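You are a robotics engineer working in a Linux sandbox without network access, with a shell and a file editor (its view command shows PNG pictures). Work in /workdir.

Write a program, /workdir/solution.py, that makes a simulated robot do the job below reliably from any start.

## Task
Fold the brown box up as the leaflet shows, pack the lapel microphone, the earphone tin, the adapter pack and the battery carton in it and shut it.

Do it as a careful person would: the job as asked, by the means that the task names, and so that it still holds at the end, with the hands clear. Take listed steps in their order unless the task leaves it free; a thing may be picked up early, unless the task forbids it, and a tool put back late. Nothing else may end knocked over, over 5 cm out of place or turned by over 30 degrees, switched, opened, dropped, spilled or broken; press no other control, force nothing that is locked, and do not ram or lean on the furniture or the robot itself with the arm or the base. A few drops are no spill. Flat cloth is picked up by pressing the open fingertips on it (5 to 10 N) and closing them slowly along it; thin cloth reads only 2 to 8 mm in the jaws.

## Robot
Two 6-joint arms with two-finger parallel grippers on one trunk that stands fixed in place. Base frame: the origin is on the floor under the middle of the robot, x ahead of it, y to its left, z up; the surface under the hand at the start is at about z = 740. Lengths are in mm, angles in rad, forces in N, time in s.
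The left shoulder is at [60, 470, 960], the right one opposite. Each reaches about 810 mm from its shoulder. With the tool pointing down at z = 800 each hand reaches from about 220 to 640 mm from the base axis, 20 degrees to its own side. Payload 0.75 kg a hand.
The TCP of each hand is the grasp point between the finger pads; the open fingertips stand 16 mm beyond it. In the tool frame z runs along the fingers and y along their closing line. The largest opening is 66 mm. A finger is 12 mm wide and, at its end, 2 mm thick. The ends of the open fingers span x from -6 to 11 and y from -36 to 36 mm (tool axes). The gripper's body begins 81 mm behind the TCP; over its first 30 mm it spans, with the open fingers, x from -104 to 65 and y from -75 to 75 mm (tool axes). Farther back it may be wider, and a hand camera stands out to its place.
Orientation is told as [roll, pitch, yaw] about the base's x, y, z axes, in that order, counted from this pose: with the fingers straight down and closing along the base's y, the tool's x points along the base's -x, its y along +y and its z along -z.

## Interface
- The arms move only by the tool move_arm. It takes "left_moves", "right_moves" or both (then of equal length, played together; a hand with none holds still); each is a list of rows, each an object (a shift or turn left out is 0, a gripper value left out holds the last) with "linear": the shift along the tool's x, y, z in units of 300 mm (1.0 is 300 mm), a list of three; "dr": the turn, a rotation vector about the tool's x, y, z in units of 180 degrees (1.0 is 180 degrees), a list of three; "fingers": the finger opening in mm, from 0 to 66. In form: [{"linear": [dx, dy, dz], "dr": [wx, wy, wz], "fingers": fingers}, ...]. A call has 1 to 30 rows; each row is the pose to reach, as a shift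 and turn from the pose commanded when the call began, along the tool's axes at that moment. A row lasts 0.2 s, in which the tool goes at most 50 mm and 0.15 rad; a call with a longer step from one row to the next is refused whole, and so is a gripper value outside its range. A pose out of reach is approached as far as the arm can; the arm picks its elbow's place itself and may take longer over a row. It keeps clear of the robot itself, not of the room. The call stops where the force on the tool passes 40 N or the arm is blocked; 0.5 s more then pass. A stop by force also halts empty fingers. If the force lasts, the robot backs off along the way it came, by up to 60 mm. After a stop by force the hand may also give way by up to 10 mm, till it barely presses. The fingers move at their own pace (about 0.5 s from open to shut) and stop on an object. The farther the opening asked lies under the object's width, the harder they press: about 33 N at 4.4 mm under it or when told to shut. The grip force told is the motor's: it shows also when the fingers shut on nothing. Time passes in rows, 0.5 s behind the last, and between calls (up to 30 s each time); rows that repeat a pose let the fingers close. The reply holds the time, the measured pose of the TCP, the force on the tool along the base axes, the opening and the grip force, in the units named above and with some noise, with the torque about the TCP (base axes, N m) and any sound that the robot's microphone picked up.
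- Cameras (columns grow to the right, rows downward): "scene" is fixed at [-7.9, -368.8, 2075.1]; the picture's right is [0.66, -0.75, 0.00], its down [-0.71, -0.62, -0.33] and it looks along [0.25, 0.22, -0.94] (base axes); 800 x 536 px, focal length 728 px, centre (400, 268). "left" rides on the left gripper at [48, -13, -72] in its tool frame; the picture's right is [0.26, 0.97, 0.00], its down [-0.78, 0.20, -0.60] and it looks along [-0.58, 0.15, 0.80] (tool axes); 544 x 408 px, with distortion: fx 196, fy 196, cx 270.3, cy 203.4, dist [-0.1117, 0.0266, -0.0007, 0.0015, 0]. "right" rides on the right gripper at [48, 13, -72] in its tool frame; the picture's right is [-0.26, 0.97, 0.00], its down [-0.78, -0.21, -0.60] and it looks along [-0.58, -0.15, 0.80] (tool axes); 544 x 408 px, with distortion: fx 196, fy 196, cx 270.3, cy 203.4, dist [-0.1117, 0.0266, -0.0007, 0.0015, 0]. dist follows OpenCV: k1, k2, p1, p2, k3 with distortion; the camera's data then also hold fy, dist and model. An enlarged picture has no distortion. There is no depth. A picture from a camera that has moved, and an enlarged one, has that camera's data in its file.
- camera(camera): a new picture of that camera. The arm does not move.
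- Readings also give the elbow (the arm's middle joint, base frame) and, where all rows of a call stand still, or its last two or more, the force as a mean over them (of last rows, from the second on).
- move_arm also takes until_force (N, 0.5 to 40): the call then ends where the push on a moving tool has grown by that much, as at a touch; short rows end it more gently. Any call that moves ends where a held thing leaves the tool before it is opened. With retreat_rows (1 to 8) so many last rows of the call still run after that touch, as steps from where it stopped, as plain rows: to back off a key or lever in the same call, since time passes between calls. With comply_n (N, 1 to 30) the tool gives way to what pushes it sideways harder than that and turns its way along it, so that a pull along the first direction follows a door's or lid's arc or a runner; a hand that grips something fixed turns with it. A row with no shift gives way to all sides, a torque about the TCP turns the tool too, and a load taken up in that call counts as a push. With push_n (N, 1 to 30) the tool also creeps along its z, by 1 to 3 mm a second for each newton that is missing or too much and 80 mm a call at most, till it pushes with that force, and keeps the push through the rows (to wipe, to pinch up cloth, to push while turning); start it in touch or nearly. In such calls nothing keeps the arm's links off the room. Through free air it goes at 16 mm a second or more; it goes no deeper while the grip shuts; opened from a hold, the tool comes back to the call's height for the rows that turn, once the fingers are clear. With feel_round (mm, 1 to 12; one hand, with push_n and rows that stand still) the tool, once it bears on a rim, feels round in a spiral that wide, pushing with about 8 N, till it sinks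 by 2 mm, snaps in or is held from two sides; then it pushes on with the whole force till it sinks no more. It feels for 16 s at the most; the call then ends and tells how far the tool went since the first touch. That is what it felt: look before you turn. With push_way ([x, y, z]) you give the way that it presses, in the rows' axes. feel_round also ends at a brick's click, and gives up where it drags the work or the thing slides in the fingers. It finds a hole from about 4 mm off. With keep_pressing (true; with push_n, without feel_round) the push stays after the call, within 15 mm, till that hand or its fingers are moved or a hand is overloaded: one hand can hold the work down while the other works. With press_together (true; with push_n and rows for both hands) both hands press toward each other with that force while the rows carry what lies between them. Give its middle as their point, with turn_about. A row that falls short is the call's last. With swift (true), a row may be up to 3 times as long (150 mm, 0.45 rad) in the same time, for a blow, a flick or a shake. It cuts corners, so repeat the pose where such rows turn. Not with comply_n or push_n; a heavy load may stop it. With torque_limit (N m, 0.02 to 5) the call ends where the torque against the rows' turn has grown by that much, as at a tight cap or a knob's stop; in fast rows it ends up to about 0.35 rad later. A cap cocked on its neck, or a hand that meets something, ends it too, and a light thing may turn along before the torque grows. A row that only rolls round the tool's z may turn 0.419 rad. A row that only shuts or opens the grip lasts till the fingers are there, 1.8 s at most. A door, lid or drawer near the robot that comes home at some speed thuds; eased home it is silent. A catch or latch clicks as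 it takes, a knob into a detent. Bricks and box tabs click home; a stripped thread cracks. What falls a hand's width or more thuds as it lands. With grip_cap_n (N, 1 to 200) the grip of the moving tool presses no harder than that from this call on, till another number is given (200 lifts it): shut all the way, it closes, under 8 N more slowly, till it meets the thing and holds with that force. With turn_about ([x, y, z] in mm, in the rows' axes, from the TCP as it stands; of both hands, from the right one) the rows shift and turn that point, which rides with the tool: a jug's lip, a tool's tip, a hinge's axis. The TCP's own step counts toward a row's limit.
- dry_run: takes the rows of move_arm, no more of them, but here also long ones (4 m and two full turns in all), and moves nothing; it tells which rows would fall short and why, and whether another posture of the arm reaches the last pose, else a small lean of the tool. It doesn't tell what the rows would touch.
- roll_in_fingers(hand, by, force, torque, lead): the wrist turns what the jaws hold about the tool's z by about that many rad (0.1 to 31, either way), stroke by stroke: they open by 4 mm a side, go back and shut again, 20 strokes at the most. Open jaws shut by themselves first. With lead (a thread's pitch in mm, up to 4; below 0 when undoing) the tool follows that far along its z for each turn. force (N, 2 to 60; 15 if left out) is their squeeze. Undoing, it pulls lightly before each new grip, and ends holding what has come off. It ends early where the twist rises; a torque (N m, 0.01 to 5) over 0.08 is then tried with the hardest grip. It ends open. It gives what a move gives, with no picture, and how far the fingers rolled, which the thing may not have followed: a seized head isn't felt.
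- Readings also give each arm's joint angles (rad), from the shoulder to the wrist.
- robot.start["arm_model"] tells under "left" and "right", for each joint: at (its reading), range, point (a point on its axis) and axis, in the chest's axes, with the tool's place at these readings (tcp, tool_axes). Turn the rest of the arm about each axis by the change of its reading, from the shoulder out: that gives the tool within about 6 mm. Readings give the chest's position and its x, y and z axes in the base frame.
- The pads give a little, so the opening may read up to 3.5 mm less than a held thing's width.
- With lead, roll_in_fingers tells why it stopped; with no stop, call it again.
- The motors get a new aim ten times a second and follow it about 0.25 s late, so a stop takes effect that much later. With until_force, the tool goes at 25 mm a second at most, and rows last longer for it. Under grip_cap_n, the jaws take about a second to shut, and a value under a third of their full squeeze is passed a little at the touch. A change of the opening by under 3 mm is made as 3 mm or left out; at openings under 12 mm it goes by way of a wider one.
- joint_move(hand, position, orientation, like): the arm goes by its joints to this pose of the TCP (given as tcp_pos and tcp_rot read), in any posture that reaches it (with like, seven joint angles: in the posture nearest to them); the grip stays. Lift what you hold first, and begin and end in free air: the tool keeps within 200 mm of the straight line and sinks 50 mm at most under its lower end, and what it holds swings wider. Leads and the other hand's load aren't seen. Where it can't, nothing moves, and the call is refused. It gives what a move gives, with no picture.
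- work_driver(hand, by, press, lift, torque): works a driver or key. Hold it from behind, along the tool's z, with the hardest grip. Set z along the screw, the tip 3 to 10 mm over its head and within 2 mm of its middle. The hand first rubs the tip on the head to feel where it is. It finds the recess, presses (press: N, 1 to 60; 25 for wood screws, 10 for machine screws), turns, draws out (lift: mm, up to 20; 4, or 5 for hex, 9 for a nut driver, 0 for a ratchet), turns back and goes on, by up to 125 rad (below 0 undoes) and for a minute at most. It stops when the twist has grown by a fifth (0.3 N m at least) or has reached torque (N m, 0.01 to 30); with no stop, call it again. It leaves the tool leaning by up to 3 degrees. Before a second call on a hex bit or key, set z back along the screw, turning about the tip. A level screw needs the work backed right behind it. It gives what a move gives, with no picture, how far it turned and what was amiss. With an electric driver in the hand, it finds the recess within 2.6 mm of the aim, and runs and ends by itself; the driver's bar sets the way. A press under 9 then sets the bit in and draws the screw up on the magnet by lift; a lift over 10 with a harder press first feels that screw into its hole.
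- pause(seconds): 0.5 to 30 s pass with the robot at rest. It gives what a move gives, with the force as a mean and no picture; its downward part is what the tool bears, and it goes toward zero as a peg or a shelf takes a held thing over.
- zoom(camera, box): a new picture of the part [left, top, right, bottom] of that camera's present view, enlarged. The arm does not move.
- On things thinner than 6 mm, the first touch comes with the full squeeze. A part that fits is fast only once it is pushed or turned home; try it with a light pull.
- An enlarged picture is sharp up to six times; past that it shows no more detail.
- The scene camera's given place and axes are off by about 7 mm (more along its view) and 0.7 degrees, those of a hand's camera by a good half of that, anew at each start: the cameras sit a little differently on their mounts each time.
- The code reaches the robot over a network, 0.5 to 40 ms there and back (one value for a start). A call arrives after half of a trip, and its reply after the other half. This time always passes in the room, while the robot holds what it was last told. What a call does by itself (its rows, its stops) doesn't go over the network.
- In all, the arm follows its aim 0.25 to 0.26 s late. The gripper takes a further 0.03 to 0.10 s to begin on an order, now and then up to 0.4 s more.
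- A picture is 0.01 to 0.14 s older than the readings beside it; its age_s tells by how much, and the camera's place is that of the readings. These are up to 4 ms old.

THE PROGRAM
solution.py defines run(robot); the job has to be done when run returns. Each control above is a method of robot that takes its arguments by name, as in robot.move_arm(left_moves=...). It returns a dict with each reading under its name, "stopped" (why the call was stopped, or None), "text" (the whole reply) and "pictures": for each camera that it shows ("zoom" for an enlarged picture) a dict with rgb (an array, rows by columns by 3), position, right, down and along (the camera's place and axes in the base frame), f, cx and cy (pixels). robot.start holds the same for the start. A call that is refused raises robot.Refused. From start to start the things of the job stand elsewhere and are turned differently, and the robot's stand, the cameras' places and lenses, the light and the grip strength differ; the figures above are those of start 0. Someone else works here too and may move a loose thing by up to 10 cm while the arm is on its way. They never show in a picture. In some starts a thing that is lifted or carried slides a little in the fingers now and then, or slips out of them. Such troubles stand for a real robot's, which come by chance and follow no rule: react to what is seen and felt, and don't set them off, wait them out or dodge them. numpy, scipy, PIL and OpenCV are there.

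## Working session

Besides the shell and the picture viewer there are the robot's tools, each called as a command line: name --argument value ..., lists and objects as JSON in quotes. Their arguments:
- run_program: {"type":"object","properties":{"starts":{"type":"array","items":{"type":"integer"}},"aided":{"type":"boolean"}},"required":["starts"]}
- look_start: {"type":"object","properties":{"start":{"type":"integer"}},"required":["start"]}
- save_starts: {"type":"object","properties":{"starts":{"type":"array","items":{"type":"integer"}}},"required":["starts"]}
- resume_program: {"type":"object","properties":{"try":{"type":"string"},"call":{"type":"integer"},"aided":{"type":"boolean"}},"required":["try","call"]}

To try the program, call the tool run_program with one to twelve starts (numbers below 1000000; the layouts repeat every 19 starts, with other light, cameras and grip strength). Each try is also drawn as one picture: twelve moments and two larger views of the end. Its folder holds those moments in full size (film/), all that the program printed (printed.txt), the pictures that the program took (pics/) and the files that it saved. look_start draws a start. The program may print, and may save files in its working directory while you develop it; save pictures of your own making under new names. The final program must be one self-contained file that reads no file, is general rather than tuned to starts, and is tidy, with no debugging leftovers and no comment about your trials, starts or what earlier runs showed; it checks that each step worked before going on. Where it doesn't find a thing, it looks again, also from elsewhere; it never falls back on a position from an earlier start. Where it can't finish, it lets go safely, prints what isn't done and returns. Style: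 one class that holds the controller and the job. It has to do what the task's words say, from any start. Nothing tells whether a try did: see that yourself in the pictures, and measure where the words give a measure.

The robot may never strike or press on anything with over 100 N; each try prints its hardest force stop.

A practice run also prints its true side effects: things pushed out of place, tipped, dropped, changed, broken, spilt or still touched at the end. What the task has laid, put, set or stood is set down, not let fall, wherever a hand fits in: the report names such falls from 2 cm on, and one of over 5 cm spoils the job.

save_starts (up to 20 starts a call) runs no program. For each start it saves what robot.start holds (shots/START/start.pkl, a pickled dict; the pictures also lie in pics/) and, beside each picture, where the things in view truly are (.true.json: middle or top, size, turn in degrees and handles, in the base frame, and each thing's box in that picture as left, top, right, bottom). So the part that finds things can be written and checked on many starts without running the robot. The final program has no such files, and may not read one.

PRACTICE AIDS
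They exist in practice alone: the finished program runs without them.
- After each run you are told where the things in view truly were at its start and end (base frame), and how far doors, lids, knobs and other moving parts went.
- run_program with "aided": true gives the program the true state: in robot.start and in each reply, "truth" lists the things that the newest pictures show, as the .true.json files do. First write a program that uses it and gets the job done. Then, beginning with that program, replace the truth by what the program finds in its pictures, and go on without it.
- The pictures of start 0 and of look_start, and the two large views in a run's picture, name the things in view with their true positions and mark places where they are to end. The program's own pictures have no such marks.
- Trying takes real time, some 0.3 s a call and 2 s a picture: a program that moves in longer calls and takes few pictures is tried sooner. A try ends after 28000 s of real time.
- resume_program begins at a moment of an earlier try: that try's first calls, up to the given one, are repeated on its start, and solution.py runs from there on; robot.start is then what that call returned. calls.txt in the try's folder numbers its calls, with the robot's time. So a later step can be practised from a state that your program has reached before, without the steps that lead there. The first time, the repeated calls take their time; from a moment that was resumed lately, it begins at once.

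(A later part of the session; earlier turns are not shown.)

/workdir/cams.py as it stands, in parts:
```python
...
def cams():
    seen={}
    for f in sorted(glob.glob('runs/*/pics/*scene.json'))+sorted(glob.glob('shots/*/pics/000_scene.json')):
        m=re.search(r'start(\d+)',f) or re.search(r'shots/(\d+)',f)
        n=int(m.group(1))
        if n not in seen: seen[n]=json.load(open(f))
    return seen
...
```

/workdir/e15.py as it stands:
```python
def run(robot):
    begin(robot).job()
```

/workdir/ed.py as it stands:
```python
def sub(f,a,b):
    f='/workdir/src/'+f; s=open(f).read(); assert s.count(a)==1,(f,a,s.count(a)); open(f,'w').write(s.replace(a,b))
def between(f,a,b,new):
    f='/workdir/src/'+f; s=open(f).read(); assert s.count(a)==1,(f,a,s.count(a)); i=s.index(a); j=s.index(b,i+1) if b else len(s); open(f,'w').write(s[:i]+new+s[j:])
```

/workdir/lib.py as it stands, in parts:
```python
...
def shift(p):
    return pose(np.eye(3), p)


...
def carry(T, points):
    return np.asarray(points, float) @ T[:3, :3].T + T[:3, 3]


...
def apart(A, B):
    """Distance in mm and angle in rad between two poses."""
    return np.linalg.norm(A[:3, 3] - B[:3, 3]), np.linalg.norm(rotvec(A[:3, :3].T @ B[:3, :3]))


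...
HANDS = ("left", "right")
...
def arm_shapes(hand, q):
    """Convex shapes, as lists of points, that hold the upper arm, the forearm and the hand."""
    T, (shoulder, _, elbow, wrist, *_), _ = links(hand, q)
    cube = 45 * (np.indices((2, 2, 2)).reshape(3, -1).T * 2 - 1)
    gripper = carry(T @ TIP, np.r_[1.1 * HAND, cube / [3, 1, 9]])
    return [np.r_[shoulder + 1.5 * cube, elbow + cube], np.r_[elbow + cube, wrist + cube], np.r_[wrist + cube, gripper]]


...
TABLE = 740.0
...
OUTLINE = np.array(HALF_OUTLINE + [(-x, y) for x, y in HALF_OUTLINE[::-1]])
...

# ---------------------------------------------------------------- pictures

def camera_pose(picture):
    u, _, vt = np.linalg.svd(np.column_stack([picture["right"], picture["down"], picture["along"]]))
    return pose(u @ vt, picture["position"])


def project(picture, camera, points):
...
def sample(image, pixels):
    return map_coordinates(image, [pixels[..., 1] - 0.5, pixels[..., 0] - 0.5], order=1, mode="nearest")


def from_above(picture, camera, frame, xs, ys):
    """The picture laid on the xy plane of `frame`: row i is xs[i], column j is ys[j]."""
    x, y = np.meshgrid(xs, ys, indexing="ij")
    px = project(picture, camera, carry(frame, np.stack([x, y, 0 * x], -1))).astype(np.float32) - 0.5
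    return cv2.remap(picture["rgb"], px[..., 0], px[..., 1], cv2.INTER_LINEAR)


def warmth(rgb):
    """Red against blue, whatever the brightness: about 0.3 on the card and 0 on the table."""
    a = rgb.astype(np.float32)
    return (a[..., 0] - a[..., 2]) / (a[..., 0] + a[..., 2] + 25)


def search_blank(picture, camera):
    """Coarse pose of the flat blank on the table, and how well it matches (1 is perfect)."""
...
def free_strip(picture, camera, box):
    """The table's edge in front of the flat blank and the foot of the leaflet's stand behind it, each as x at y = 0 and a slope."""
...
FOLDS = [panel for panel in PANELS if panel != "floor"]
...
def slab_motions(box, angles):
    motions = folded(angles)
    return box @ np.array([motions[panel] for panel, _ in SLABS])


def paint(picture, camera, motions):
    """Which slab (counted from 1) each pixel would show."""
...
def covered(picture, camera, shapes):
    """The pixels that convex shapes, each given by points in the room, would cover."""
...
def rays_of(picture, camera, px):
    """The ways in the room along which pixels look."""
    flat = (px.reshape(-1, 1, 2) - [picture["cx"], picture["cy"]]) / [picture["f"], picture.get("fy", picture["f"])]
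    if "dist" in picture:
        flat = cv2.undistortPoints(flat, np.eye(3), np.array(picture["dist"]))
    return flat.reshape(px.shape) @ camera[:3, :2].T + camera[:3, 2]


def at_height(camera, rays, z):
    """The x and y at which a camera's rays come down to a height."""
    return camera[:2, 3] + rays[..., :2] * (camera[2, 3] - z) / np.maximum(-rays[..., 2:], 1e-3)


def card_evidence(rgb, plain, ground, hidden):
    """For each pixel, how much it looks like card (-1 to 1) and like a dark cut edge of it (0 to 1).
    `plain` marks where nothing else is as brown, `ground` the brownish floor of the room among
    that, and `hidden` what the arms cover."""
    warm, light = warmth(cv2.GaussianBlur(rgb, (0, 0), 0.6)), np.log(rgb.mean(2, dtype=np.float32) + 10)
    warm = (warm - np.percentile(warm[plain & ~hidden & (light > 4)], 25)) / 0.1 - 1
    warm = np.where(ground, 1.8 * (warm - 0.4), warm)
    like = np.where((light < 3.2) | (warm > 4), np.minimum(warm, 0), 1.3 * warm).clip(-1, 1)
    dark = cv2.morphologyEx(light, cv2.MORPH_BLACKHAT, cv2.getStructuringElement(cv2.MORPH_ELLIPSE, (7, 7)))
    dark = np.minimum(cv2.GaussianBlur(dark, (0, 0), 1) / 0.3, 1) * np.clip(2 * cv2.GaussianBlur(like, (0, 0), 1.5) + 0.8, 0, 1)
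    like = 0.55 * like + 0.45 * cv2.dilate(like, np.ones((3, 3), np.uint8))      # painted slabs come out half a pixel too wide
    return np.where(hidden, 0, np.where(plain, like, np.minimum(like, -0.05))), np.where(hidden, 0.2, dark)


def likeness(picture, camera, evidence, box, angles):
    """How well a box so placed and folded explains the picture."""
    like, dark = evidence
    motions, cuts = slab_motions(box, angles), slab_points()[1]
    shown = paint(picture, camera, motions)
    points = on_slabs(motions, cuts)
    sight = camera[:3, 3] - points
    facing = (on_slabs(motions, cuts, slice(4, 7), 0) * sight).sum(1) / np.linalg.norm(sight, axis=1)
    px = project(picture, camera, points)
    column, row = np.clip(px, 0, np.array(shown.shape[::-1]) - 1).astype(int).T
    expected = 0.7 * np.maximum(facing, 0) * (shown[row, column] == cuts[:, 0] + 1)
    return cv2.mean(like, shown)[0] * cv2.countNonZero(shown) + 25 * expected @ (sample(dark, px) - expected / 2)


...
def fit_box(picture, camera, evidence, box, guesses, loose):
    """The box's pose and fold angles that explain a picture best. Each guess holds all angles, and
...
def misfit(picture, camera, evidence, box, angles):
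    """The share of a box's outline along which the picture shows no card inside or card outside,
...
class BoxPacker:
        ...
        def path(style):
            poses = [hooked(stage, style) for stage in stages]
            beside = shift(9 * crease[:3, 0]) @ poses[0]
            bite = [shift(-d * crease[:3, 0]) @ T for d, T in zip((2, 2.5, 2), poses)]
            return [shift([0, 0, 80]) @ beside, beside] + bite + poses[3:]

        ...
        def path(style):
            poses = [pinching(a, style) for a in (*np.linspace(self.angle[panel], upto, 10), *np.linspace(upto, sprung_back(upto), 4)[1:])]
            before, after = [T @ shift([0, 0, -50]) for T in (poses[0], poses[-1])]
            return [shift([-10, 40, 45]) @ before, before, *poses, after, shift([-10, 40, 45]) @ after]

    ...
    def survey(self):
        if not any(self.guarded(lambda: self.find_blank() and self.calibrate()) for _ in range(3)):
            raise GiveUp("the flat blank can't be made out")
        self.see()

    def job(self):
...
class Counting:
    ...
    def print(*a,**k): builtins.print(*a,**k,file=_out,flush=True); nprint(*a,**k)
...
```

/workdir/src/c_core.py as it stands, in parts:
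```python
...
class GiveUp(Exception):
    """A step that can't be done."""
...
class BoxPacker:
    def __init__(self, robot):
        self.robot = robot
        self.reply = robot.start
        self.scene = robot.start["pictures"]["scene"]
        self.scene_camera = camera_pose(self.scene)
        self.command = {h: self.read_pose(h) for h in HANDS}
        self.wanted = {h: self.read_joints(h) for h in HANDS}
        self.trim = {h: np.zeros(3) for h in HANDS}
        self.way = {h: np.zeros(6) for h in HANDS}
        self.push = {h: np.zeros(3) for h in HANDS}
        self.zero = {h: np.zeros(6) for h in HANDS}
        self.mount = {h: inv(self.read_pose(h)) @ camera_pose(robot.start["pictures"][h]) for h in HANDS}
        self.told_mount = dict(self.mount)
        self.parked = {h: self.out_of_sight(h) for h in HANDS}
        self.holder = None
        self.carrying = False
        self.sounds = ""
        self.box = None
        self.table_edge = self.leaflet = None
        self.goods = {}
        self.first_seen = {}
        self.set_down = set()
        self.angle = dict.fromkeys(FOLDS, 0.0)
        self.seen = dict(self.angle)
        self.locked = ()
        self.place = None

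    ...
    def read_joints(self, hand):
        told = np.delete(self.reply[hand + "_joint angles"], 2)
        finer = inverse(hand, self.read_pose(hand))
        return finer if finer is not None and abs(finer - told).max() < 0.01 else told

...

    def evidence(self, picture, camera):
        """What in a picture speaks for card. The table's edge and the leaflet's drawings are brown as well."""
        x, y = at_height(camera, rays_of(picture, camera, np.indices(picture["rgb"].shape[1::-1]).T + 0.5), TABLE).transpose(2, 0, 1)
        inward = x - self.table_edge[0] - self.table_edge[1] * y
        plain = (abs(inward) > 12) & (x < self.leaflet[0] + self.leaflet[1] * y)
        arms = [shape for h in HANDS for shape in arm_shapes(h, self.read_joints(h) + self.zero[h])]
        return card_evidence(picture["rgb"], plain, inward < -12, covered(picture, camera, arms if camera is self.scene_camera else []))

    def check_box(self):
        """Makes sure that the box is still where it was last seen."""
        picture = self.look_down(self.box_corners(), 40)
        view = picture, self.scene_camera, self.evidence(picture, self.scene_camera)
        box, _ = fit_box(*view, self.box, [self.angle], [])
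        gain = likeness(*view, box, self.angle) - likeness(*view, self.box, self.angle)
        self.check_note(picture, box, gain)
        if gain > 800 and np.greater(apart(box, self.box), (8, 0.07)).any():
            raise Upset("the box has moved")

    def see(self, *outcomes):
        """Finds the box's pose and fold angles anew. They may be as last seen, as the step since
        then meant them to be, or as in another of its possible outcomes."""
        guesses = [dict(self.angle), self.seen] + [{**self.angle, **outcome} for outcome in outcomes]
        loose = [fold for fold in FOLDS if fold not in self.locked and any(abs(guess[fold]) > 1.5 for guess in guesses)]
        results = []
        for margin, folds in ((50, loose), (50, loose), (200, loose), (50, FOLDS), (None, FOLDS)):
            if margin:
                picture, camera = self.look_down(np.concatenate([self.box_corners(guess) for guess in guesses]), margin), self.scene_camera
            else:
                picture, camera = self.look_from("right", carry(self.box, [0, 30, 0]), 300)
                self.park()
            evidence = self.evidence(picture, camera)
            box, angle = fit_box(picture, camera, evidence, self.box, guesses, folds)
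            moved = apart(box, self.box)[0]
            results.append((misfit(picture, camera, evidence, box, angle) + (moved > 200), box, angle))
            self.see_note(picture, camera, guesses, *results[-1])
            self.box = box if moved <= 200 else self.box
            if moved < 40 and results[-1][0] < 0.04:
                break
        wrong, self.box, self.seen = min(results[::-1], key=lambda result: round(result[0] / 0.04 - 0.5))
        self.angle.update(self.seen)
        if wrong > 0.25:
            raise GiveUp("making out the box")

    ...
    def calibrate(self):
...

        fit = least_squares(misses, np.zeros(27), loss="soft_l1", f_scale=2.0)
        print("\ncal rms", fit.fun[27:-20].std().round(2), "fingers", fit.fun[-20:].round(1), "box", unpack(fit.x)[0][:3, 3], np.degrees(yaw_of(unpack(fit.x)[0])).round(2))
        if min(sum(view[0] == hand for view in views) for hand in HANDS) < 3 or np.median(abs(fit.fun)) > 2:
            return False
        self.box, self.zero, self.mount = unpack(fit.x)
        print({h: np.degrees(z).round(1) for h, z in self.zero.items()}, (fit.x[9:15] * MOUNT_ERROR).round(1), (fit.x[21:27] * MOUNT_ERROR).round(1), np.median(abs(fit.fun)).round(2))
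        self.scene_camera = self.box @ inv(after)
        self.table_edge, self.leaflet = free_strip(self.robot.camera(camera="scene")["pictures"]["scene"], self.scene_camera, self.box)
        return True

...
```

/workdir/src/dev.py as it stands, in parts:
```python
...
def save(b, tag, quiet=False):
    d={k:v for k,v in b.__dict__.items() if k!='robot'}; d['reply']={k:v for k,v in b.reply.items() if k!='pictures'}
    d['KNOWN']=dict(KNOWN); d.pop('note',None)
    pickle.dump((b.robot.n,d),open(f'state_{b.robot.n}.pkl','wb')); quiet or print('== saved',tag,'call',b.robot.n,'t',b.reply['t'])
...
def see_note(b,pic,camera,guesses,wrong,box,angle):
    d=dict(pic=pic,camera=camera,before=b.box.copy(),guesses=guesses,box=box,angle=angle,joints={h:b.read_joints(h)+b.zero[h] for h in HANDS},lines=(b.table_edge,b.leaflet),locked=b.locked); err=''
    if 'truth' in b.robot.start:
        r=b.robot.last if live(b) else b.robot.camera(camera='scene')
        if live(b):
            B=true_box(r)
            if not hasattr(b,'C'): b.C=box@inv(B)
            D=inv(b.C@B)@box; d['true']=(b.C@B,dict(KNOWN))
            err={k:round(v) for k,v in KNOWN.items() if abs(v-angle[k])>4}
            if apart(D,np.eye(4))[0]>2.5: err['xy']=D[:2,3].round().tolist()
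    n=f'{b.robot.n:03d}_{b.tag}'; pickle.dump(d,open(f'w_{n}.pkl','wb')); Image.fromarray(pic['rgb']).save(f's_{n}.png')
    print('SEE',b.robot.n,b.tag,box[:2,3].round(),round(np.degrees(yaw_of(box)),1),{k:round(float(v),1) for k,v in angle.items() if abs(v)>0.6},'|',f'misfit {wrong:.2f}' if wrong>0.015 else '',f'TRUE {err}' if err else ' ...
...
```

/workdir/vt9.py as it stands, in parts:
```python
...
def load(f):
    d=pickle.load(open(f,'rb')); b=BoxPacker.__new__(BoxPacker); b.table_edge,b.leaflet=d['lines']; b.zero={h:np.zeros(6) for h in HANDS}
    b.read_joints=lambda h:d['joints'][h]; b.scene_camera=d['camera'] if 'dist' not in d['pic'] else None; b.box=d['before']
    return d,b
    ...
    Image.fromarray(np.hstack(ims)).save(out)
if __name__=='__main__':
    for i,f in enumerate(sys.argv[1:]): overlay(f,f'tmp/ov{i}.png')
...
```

View /workdir/tmp/a.png

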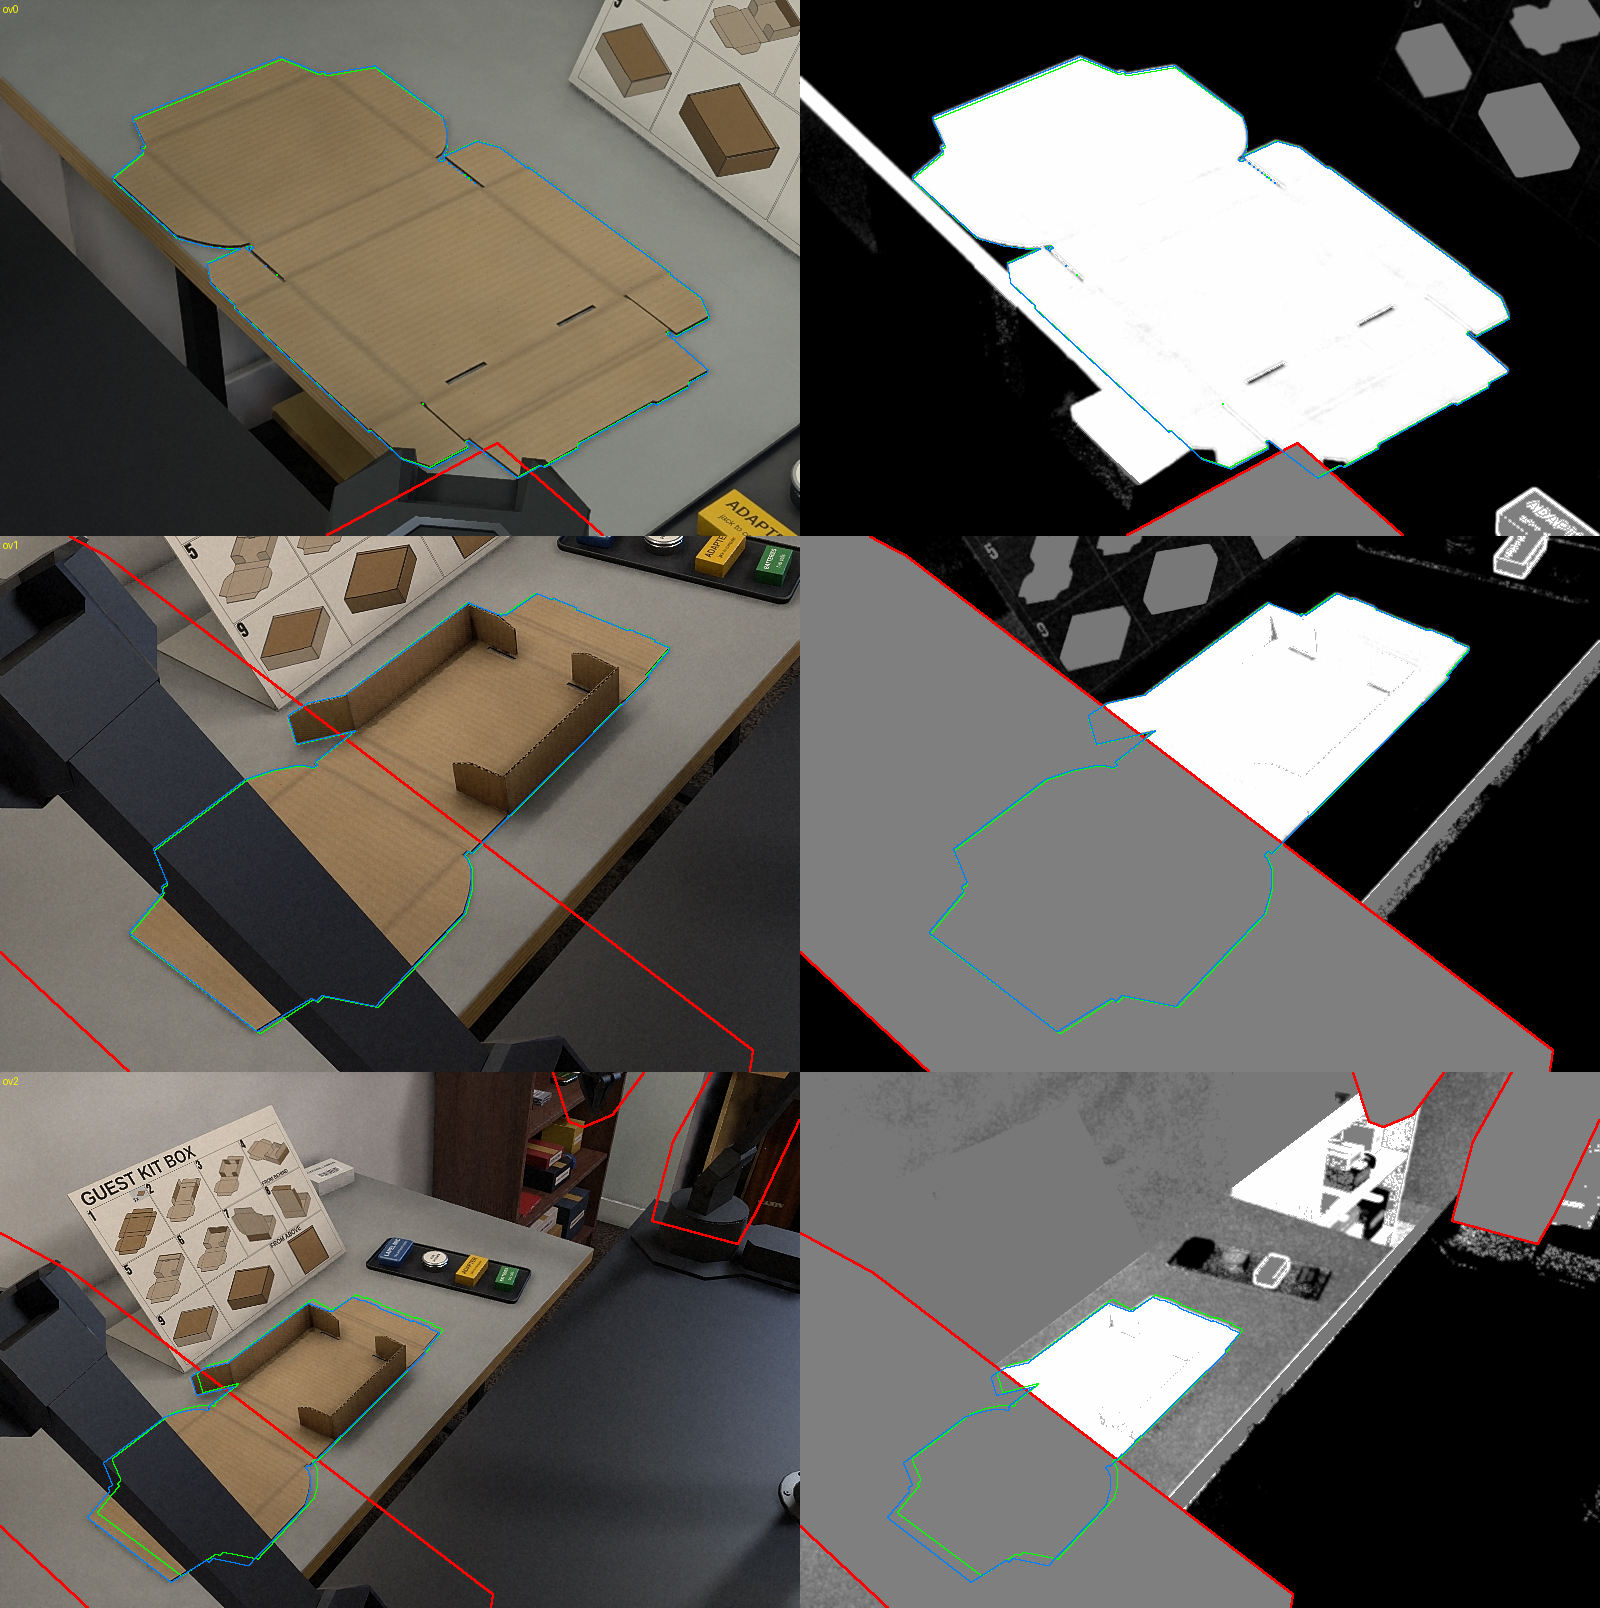

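```bash
cd /workdir && ls runs/089_start245/pics | head -40 | tr '\n' ' '; cat > edges.py <<'E'
from lib import *
import glob,json,re,os
def pic_of(f):
    d=json.load(open(f[:-4]+'.json')); d['rgb']=np.array(Image.open(f).convert('RGB')); return d
def data():
    if os.path.exists('tmp/edges.pkl'): return pickle.load(open('tmp/edges.pkl','rb'))
    D=[]; done=set()
    for r in sorted(glob.glob('runs/0[6-9]*_start*'))[::-1]:
        n=int(re.search(r'start(\d+)',r).group(1)); w=sorted(glob.glob(r+'/w_*flat.pkl'))
        if n in done or not w: continue
        fs=[f for f in sorted(glob.glob(r+'/pics/*_scene.png')) if 5<int(os.path.basename(f)[:3])<int(os.path.basename(w[0])[2:5])]
        d=pickle.load(open(w[0],'rb'))
        if not fs or 'lines' not in d: continue
        done.add(n); D.append((n,'run',pic_of(fs[-1]),d['camera'],d['box']))
    for s in sorted(glob.glob('shots/*/start.pkl')):
        n=int(s.split('/')[1]); p=pickle.load(open(s,'rb'))['pictures']['scene']; c=camera_pose(p)
        D.append((n,'shot',p,c,search_blank(p,c)[0]))
    pickle.dump(D,open('tmp/edges.pkl','wb')); return D
def report(fn):
    D=data(); R=[(n,k,fn(p,c,b)) for n,k,p,c,b in D]
    for L in range(19):
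        rs=[r for r in R if r[0]%19==L]; E=np.array([[*r[2][0],*r[2][1]] for r in rs]); m=np.median(E,0)
        print(L,len(rs),m.round(2),*[f'{r[1]}{r[0]}:{(e-m)[[0,2]].round()}' for r,e in zip(rs,E) if abs(e-m)[0]+300*abs(e-m)[1]>(10 if r[1]=='run' else 28) or abs(e-m)[2]>(15 if r[1]=='run' else 32)])
if __name__=='__main__': report(free_strip)
E
time python3 edges.py
```

```text
000_left.json 000_left.png 000_right.json 000_right.png 000_scene.json 000_scene.png 005_scene.json 005_scene.png 006_zoom.json 006_zoom.png 008_left.json 008_left.png 011_left.json 011_left.png 013_left.json 013_left.png 016_left.json 016_left.png 018_left.json 018_left.png 021_left.json 021_left.png 028_right.json 028_right.png 030_right.json 030_right.png 034_right.json 034_right.png 036_right.json 036_right.png 039_right.json 039_right.png 041_right.json 041_right.png 047_zoom.json 047_zoom.png 048_scene.json 048_scene.png 049_zoom.json 049_zoom.png 0 10 [195.     0.   621.    -0.06] shot285:[27. 31.]
1 9 [238.     0.   648.    -0.19]
2 9 [242.     0.   640.    -0.04]
3 8 [347.     0.   724.    -0.01]
4 9 [246.     0.01 658.    -0.2 ] shot232:[  8. -48.]
5 8 [247.     0.   676.    -0.23]
6 8 [246.    -0.   680.     0.03]
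7 8 [240.     0.   620.     0.12]
8 8 [294.     0.   671.    -0.07]
9 11 [240.     0.   684.    -0.16]
10 9 [200.     0.   642.    -0.06]
11 9 [246.     0.   642.    -0.05]
12 9 [348.     0.   734.     0.06] shot297:[-28. -30.]
13 9 [196.     0.   632.     0.01]
14 9 [246.     0.   664.     0.08]
15 9 [246.     0.   624.    -0.04]
16 9 [254.     0.   662.     0.11]
17 8 [288.     0.   674.     0.03] shot245:[-28.  32.]
18 8 [241.     0.   629.     0.03]
real	0m38.349s
user	0m34.351s
sys	0m3.232s
```

```bash
cd /workdir && rm tmp/edges.pkl && python3 - <<'E'
s=open('edges.py').read()
s=s.replace("""fs=[f for f in sorted(glob.glob(r+'/pics/*_scene.png')) if 5<int(os.path.basename(f)[:3])<int(os.path.basename(w[0])[2:5])]""","""fs=sorted(glob.glob(r+'/pics/*_scene.png'))[2:3]""")
open('edges.py','w').write(s)
E
python3 edges.py; ls runs/ | wc -l; ls runs/07*start12*/pics | head; du -sh runs
```

```text
0 14 [202.    -0.   627.18  -0.07]
1 14 [242.    -0.   660.31  -0.19]
2 12 [241.    -0.   636.89  -0.04]
3 12 [346.    -0.   723.61  -0.02]
4 14 [249.     0.01 671.57  -0.2 ] shot232:[  5. -62.]
5 11 [246.     0.   677.91  -0.23]
6 11 [244.     0.   677.17   0.04]
7 11 [240.     0.   622.54   0.13]
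8 11 [294.     0.   678.32  -0.07] run160:[8. 1.]
9 14 [242.     0.   687.44  -0.15]
10 12 [200.    -0.   642.7   -0.06] run124:[38.  3.]
11 13 [246.     0.   637.26  -0.05] run277:[-14.   0.]
12 12 [346.     0.   733.     0.06] shot297:[-26. -29.]
13 13 [198.     0.   636.46   0.02] run108:[26.  2.]
14 13 [244.     0.   661.85   0.09] run299:[-10.   3.]
15 12 [244.     0.   624.05  -0.04] run167:[-10.   5.]
16 12 [251.     0.   660.77   0.11] run168:[-9. -2.] run130:[-11.  -2.]
17 12 [287.     0.   678.01   0.03] run245:[-57.   3.] shot245:[-27.  28.]
18 11 [240.     0.   630.     0.02] run170:[-14.   5.]
173
19G	runsls: cannot access 'runs/07*start12*/pics': No such file or directory
```

```bash
cd /workdir && cat > t2.py <<'E'
from edges import *
D=[d for d in data() if d[1]=='run' and d[0] in (245,124,277,108,299,167,130,170,160,171,164,213,159,165,168,232)]
ims=[]
for n,k,p,c,b in D:
    xs,ys=np.arange(140,420,1.0)[::-1],np.arange(-480,480,1.0)[::-1]
    im=from_above(p,c,shift([0,0,TABLE]),xs,ys).copy(); e=free_strip(p,c,b)[0]
    for y in range(-470,480,40): cv2.circle(im,(int(479-y),int(419-e[0]-e[1]*y)),2,(255,0,0),-1)
    cv2.putText(im,f"{n} {np.round(p['position'])}",(5,20),0,0.6,(255,255,0),2); ims.append(im)
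Image.fromarray(np.vstack([np.hstack(ims[i:i+2]) for i in range(0,len(ims)-1,2)])).resize((1440,int(280*8*0.75))).save('tmp/a.png')
E
python3 t2.py
```

```text
(no output)
```

View /workdir/tmp/a.png

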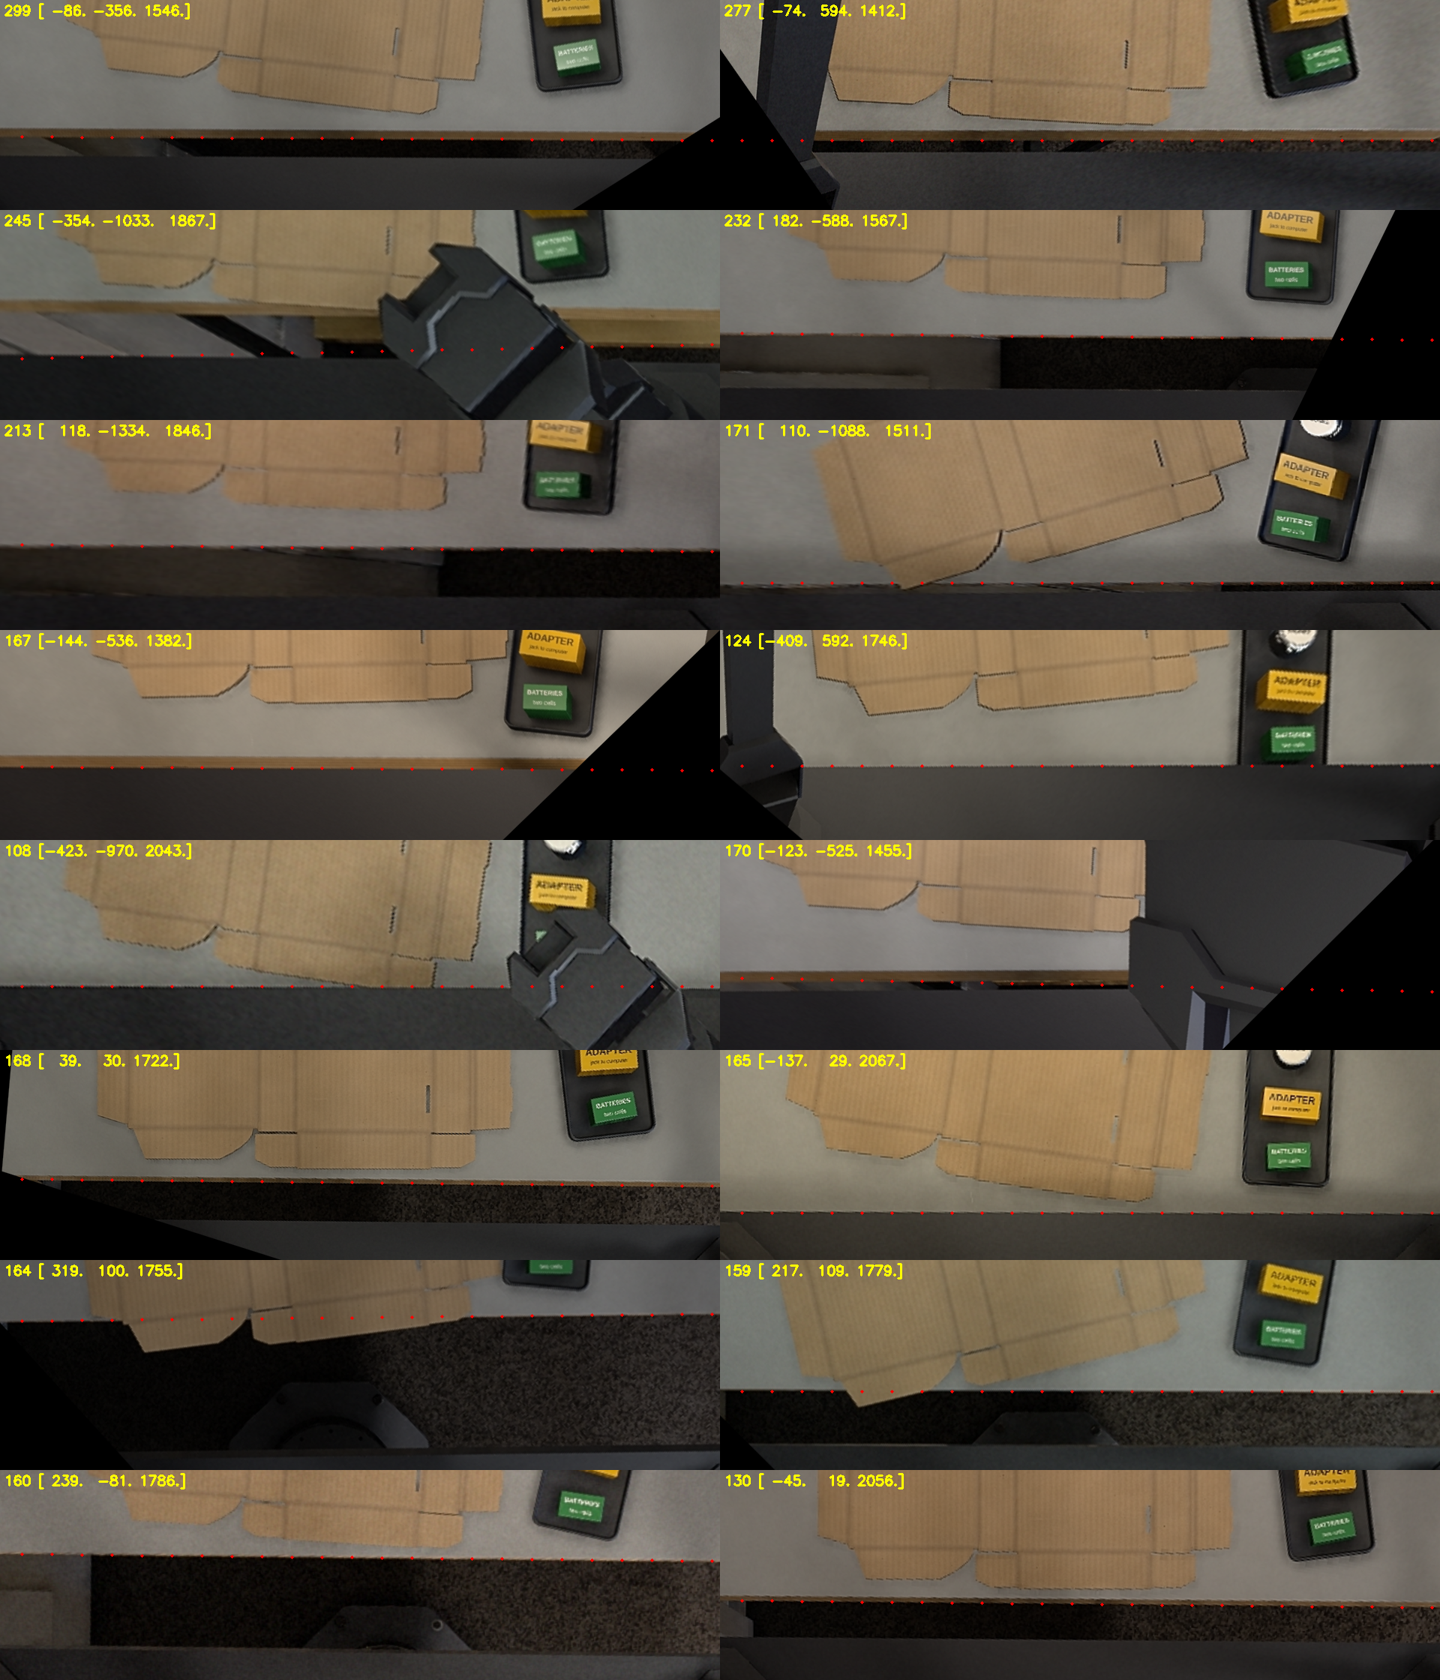

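```bash
cd /workdir && cp lib.py lib_old.py && python3 - <<'E'
from ed import *
between('b_blank.py','''

def free_strip(''',None,'''
def free_strip(picture, camera, box):
    """The table's edge in front of the flat blank and the foot of the leaflet's stand behind it, each as
    x at y = 0 and a slope. They are the long straight lines nearest to the blank."""
    cell = 2.0
    xs, ys = np.arange(120, 900, cell), np.arange(-420, 420, cell)
    top = from_above(picture, camera, shift([0, 0, TABLE]), xs, ys).astype(float)
    unseen = np.uint8(top.max(2) == 0)
    corners = carry(box, np.c_[OUTLINE, 0 * OUTLINE[:, 0]])
    cv2.fillPoly(unseen, [np.round((corners[:, 1::-1] - [ys[0], xs[0]]) / cell).astype(np.int32)], 1)

    def lines(light, starts, span, slopes):
        """How the light rises across each of some lines, all along it."""
        rise = np.where(cv2.dilate(unseen, np.ones((7, 7), np.uint8)), np.nan, gaussian_filter(np.log(light + 12), (1, 3), order=(1, 0)))
        y = np.arange(*span, 6.0)
        x = starts[:, None, None] + np.outer(slopes, y)
        return map_coordinates(rise, [(x - xs[0]) / cell, (0 * x + y - ys[0]) / cell], order=1)

    def nearest(strength, starts, slopes):
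        first = np.argmax(strength.max(1) > 0.4 * strength.max())
        i, j = np.unravel_index(strength[first:first + 5].argmax(), (5, len(slopes)))
        return starts[first + i], slopes[j]

    starts, slopes = np.arange(box[0, 3] - 60, 160, -cell), np.linspace(-0.06, 0.06, 25)
    rises = np.ma.masked_invalid(lines(top[..., 2], starts, (-410, 410), slopes))      # the wooden rim is dark in blue
    edge = nearest(np.ma.median(rises, 2).filled(0) * np.minimum(rises.count(2) / 50, 1), starts, slopes)
    starts, slopes = np.arange(box[0, 3] + 130, 820, cell), np.linspace(-0.36, 0.36, 73)
    rises = np.nan_to_num(lines(top.mean(2), starts, (-120, 170), slopes))
    return edge, nearest(np.percentile(abs(rises), 35, axis=2), starts, slopes)

''')
E
./mk.sh e15.py; python3 edges.py
```

```text
0 14 [200.85  -0.   627.18  -0.07]
1 14 [246.    -0.   660.31  -0.2 ]
2 12 [242.    -0.   636.89  -0.04]
3 12 [347.01   0.   723.61  -0.02]
4 14 [249.38   0.01 671.57  -0.2 ] shot232:[  7. -62.]
5 11 [247.29   0.   677.91  -0.23]
6 11 [245.17   0.   677.17   0.04]
7 11 [245.21   0.   622.54   0.13]
8 11 [296.     0.   678.32  -0.07]
9 14 [242.44   0.   687.44  -0.15]
10 12 [200.7    0.   642.7   -0.06] run124:[37.  3.]
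11 13 [245.96   0.   637.26  -0.05] shot239:[22.  5.]
12 12 [350.     0.01 733.     0.06] shot297:[-26. -29.]
13 13 [198.46   0.   636.46   0.02] run108:[24.  2.]
14 13 [244.9    0.   661.85   0.09]
15 12 [248.     0.   624.05  -0.04]
16 12 [251.     0.   660.77   0.11] shot320:[23. -1.]
17 12 [294.     0.01 678.01   0.03] run245:[7. 3.] shot245:[-32.  28.]
18 11 [242.     0.   630.     0.02]
```

```bash
cd /workdir && python3 - <<'E'
from ed import *
between('b_fit.py','def card_evidence(','def likeness(','''def card_evidence(rgb, plain, ground, arms):
    """For each pixel, how much it looks like card (-1 to 1) and like a dark cut edge of it (0 to 1).
    `plain` marks where nothing else is as brown, `ground` the brownish floor of the room and `arms`
    where the robot's black arms may be in the way. Behind those, a pixel tells nothing."""
    def disc(size):
        return cv2.getStructuringElement(cv2.MORPH_ELLIPSE, (size, size))

    warm, light = warmth(cv2.GaussianBlur(rgb, (0, 0), 0.6)), np.log(rgb.mean(2, dtype=np.float32) + 10)
    top = max((plain & ~ground & (light > 4), light > 3), key=lambda mask: min(mask.sum(), 5000))
    top &= ~arms | (light > np.percentile(light[top], 80) - 0.5)
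    warm = (warm - np.percentile(warm[top], 25)) / 0.1 - 1
    black = arms & (warm < 0) & (light < np.percentile(light[top & (warm < 0)], 60) - 0.3)
    hidden = arms & (cv2.dilate(cv2.erode(black.astype(np.uint8), disc(7)), disc(23)) > 0)
    warm = np.where(ground, 1.8 * (warm - 0.4), warm)
    like = np.where((light < 3.2) | (warm > 4), np.minimum(warm, 0), 1.3 * warm).clip(-1, 1)
    dark = cv2.morphologyEx(light, cv2.MORPH_BLACKHAT, disc(7))
    dark = np.minimum(cv2.GaussianBlur(dark, (0, 0), 1) / 0.3, 1) * np.clip(2 * cv2.GaussianBlur(like, (0, 0), 1.5) + 0.8, 0, 1)
    like = 0.55 * like + 0.45 * cv2.dilate(like, np.ones((3, 3), np.uint8))      # painted slabs come out half a pixel too wide
    return np.where(hidden, 0, np.where(plain, like, np.minimum(like, -0.05))), np.where(hidden, 0.2, dark)


''')
between('c_core.py','    def evidence(','    def check_box(','''    def evidence(self, picture, camera):
        """What in a picture speaks for card. The table's rim, the leaflet's drawings and parts of the room are brown as well."""
        points = at_height(camera, rays_of(picture, camera, np.indices(picture["rgb"].shape[1::-1]).T + 0.5), TABLE)
        x, y = points.transpose(2, 0, 1)
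        inward = x - self.table_edge[0] - self.table_edge[1] * y
        plain = (abs(inward + 5) > 13) & (x < self.leaflet[0] + self.leaflet[1] * y)
        if camera is not self.scene_camera:
            return card_evidence(picture["rgb"], plain, inward < -5, np.zeros_like(plain))
        if self.brown_room is not None:
            plain &= sample(self.brown_room, project(self.scene, camera, np.dstack([points, np.full_like(x, TABLE)]))) < 0.5
        arms = [shape for h in HANDS for shape in arm_shapes(h, self.read_joints(h) + self.zero[h])]
        return card_evidence(picture["rgb"], plain, inward < -5, covered(picture, camera, arms))

    def learn_room(self):
        """Notes, while the blank lies flat, the free strip of the table and what else is brown in the scene camera's view."""
        picture = self.robot.camera(camera="scene")["pictures"]["scene"]
        self.table_edge, self.leaflet = free_strip(picture, self.scene_camera, self.box)
        blank = cv2.dilate(paint(picture, self.scene_camera, slab_motions(self.box, self.angle)), np.ones((7, 7), np.uint8))
        brown = np.float32((self.evidence(picture, self.scene_camera)[0] > 0.3) & (blank == 0))
        self.brown_room = cv2.dilate(cv2.erode(brown, np.ones((4, 4), np.uint8)), np.ones((7, 7), np.uint8))

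''')
sub('c_core.py','''        self.table_edge, self.leaflet = free_strip(self.robot.camera(camera="scene")["pictures"]["scene"], self.scene_camera, self.box)
''','')
sub('c_core.py','self.table_edge = self.leaflet = None','self.table_edge = self.leaflet = self.brown_room = None')
sub('f_job.py','''            raise GiveUp("the flat blank can't be made out")
''','''            raise GiveUp("the flat blank can't be made out")
        self.learn_room()
''')
sub('a_geom.py','''[np.r_[shoulder + 1.5 * cube, elbow + cube], np.r_[elbow + cube, wrist + cube],''','''[np.r_[shoulder + 1.5 * cube, elbow + 1.7 * cube], np.r_[elbow + cube, wrist + cube],''')
sub('c_core.py','''        for margin, folds in ((50, loose), (50, loose), (200, loose), (50, FOLDS), (None, FOLDS)):''','''        for margin, folds in ((50, loose), (200, loose), (50, loose), (50, FOLDS), (None, FOLDS)):''')
sub('c_core.py','''            results.append((misfit(picture, camera, evidence, box, angle) + (moved > 200), box, angle))
''','''            results.append((misfit(picture, camera, evidence, box, angle) + (moved > 200) + 0.1 * (margin == 200), box, angle))
''')
sub('dev.py',"locked=b.locked); err=''","locked=b.locked,brown=b.brown_room,scene={k:v for k,v in b.scene.items() if k!='rgb'}); err=''")
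E
./mk.sh e15.py; cat > replay.py <<'E'
import sys,glob,re,os,pickle,numpy as np,importlib
from multiprocessing import Pool
import lib, lib_old
from edges import pic_of
ROOM={}
def packer(L,f):
    d=pickle.load(open(f,'rb')); b=L.BoxPacker.__new__(L.BoxPacker); b.table_edge,b.leaflet=d['lines']; b.zero={h:np.zeros(6) for h in L.HANDS}
    b.read_joints=lambda h:d['joints'][h]; b.scene_camera=d['camera'] if 'dist' not in d['pic'] else None; b.brown_room=None
    if L is lib:
        r=os.path.dirname(f)
        if r not in ROOM:
            w=pickle.load(open(sorted(glob.glob(r+'/w_*flat.pkl'))[0],'rb')); p=pic_of(sorted(glob.glob(r+'/pics/*_scene.png'))[2])
            c=L.BoxPacker.__new__(L.BoxPacker); c.zero=b.zero; c.read_joints=lambda h:w['joints'][h]; c.scene_camera=w['camera']; c.box=w['box']; c.angle=dict.fromkeys(L.FOLDS,0.0); c.brown_room=None; c.scene=p
            c.robot=type('R',(),{'camera':staticmethod(lambda camera:{'pictures':{'scene':p}})}); c.learn_room(); ROOM[r]=c
        c=ROOM[r]; b.table_edge,b.leaflet,b.brown_room,b.scene=c.table_edge,c.leaflet,c.brown_room,c.scene
    return d,b
def one(f):
    out=[]
    for L in (lib_old,lib):
        d,b=packer(L,f)
        if 'true' not in d: return None
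        ev=b.evidence(d['pic'],d['camera']); g=d['guesses']
        loose=[k for k in L.FOLDS if k not in d['locked'] and any(abs(x[k])>1.5 for x in g)]
        box,ang=L.fit_box(d['pic'],d['camera'],ev,d['before'],g,loose); B,A=d['true']
        e={k:round(ang[k]-v) for k,v in A.items() if k in loose and abs(ang[k]-v)>5}
        out.append((round(L.apart(box,B)[0],1),round(np.degrees(L.apart(box,B)[1]),1),round(L.misfit(d['pic'],d['camera'],ev,box,ang),2),e))
    return f,out
def firsts(r):
    fs=sorted(glob.glob(r+'/w_*.pkl')); N=[int(os.path.basename(f)[2:5]) for f in fs]
    return [f for f,n,m in zip(fs,N,[-20]+N) if n-m>9]
if __name__=='__main__':
    step=int(sys.argv[1])
    for r in sys.argv[2:]:
        with Pool(2) as P: R=[x for x in P.map(one,firsts(r)[::step]) if x]
        print(r,len(R),*[f"pos {np.mean([x[1][i][0] for x in R]):.1f}/{max(x[1][i][0] for x in R)} fit {max(x[1][i][2] for x in R)} bad {sum(len(x[1][i][3]) for x in R)} |" for i in (0,1)],flush=True)
        for f,o in R:
            if o[1][0]>4.5 or o[1][2]>0.035 or o[1][3]: print('    ',os.path.basename(f)[2:-4],*o[0],'->',*o[1])
E
export OMP_NUM_THREADS=1 OPENBLAS_NUM_THREADS=1; time python3 replay.py 2 runs/089_start{245,277,171,124,108,167} runs/081_start{167,171}
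```

```text
runs/089_start245 12 pos 1.5/2.9 fit 0.25 bad 0 | pos 2.5/3.8 fit 0.02 bad 0 |
runs/089_start277 7 pos 0.7/1.4 fit 0.06 bad 0 | pos 0.7/1.5 fit 0.0 bad 0 |
runs/089_start171 15 pos 0.8/2.5 fit 0.0 bad 2 | pos 0.8/2.5 fit 0.0 bad 2 |
     460_fold_front_raise_front_wall 2.5 0.1 0.0 {'near front ear': -6, 'wall top': -6} -> 2.5 0.1 0.0 {'near front ear': -6, 'wall top': -6}
runs/089_start124 15 pos 0.5/1.2 fit 0.0 bad 2 | pos 0.5/1.2 fit 0.0 bad 2 |
     524_raise_back_wall 0.3 0.3 0.0 {'lid': -8} -> 0.4 0.4 0.0 {'lid': -9}
     612_fold_wing_near 1.0 0.7 0.0 {'near wing': 6} -> 1.0 0.7 0.0 {'near wing': 6}
runs/089_start108 14 pos 0.5/1.3 fit 0.0 bad 2 | pos 0.5/1.3 fit 0.0 bad 2 |
     578_fold_wing_near 0.3 0.2 0.0 {'near wing': -7} -> 0.3 0.2 0.0 {'near wing': -7}
     854_shut 0.9 0.3 0.0 {'near wing': 31} -> 0.9 0.3 0.0 {'near wing': 31}
runs/089_start167 14 pos 0.7/1.3 fit 0.0 bad 2 | pos 0.7/1.3 fit 0.0 bad 2 |
     583_fold_wing_near 0.7 1.0 0.0 {'back wall': -5} -> 0.7 1.0 0.0 {'back wall': -5}
     770_shut 1.3 0.6 0.0 {'flap': 8} -> 1.3 0.6 0.0 {'flap': 8}
runs/081_start167 12 pos 9.1/15.7 fit 0.38 bad 25 | pos 6.4/11.0 fit 0.13 bad 23 |
     040_flat 0.0 0.0 0.38 {} -> 0.4 0.0 0.13 {}
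     092_prise_side_near_14 6.3 0.3 0.26 {} -> 4.8 0.2 0.13 {'near side': 5}
     138_slide 9.7 1.7 0.26 {'near side': -7} -> 5.5 0.8 0.12 {'near side': 9}
     201_fold_side_near 9.4 1.7 0.31 {'near side': -14} -> 7.4 1.8 0.11 {'far side': -7}
     254_fold_side_near 8.1 1.4 0.31 {'near side': -13} -> 6.4 1.0 0.11 {'near back ear': -7, 'far side': -8}
     314_turn_ear_in_near_front 5.8 0.4 0.32 {'near back ear': 6, 'near side': -6, 'far back ear': -26, 'far front ear': -25} -> 5.3 0.0 0.11 {'far back ear': -8, 'far front ear': -25}
     358_turn_ear_in_near_back 15.7 2.9 0.34 {'near back ear': -93, 'near side': 19, 'far back ear': -26} -> 11.0 1.8 0.1 {'near back ear': -93, 'near side': 35, 'far back ear': 41}
     386_slide 9.5 1.4 0.35 {'near back ear': -93, 'near side': 21, 'far back ear': -26} -> 10.2 1.9 0.08 {'near back ear': -93, 'near side': 33, 'far back ear': -10}
     416_turn_ear_in_near_back 13.5 2.5 0.31 {'near back ear': -93, 'near side': 26, 'far back ear': -26} -> 9.3 1.7 0.08 {'near back ear': -92, 'near side': 31, 'far back ear': -10}
     450_turn_ear_in_near_back 10.4 1.7 0.28 {'near back ear': 19, 'near side': 33, 'far back ear': -26} -> 4.7 0.3 0.07 {'near back ear': 19, 'far back ear': -9}
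     472_turn_ear_in_far_back 10.6 1.7 0.26 {'near back ear': 19, 'near side': 33, 'far back ear': -26} -> 5.0 0.6 0.07 {'near back ear': 19, 'far back ear': -7, 'far side': -5}
     494_turn_ear_in_far_back 9.8 1.7 0.29 {'near back ear': 19, 'near side': 33, 'far back ear': -26} -> 6.3 1.0 0.06 {'near back ear': 20, 'far back ear': -10}
runs/081_start171 11 pos 19.7/130.3 fit 0.5 bad 18 | pos 0.9/1.5 fit 0.26 bad 8 |
     095_prise_side_near_14 3.0 0.6 0.34 {} -> 0.5 0.0 0.1 {}
     149_prise_side_far_16 1.7 0.4 0.34 {'far side': -7} -> 0.5 0.1 0.11 {}
     216_fold_side_far 10.4 1.0 0.4 {'far back ear': -11, 'far front ear': -7} -> 0.6 0.4 0.15 {'far back ear': -11}
     242_slide 7.6 0.8 0.39 {'far back ear': -11, 'far front ear': -7} -> 1.2 0.0 0.13 {'far back ear': -11}
     274_slide 6.2 0.8 0.39 {'far back ear': -11, 'far front ear': -7} -> 0.8 0.0 0.14 {'far back ear': -11}
     310_slide 1.0 0.5 0.44 {'far back ear': -11, 'far front ear': -7} -> 1.5 0.1 0.19 {'far back ear': -11}
     348_slide 21.3 0.5 0.46 {'far back ear': -11, 'far front ear': -7} -> 1.0 0.1 0.23 {'far back ear': -11}
     372_slide 18.5 0.1 0.47 {'far back ear': -11, 'far front ear': -7} -> 1.4 0.1 0.24 {'far back ear': -11}
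     396_slide 16.9 0.1 0.46 {'far back ear': -11, 'far front ear': -7} -> 1.2 0.1 0.24 {'far back ear': -11}
     428_turn_ear_in_far_front 130.3 10.3 0.5 {'far back ear': -19, 'far side': 9, 'far front ear': -18} -> 1.4 0.0 0.26 {'far back ear': -19}
real	1m42.160s
user	2m59.161s
sys	0m2.143s
```

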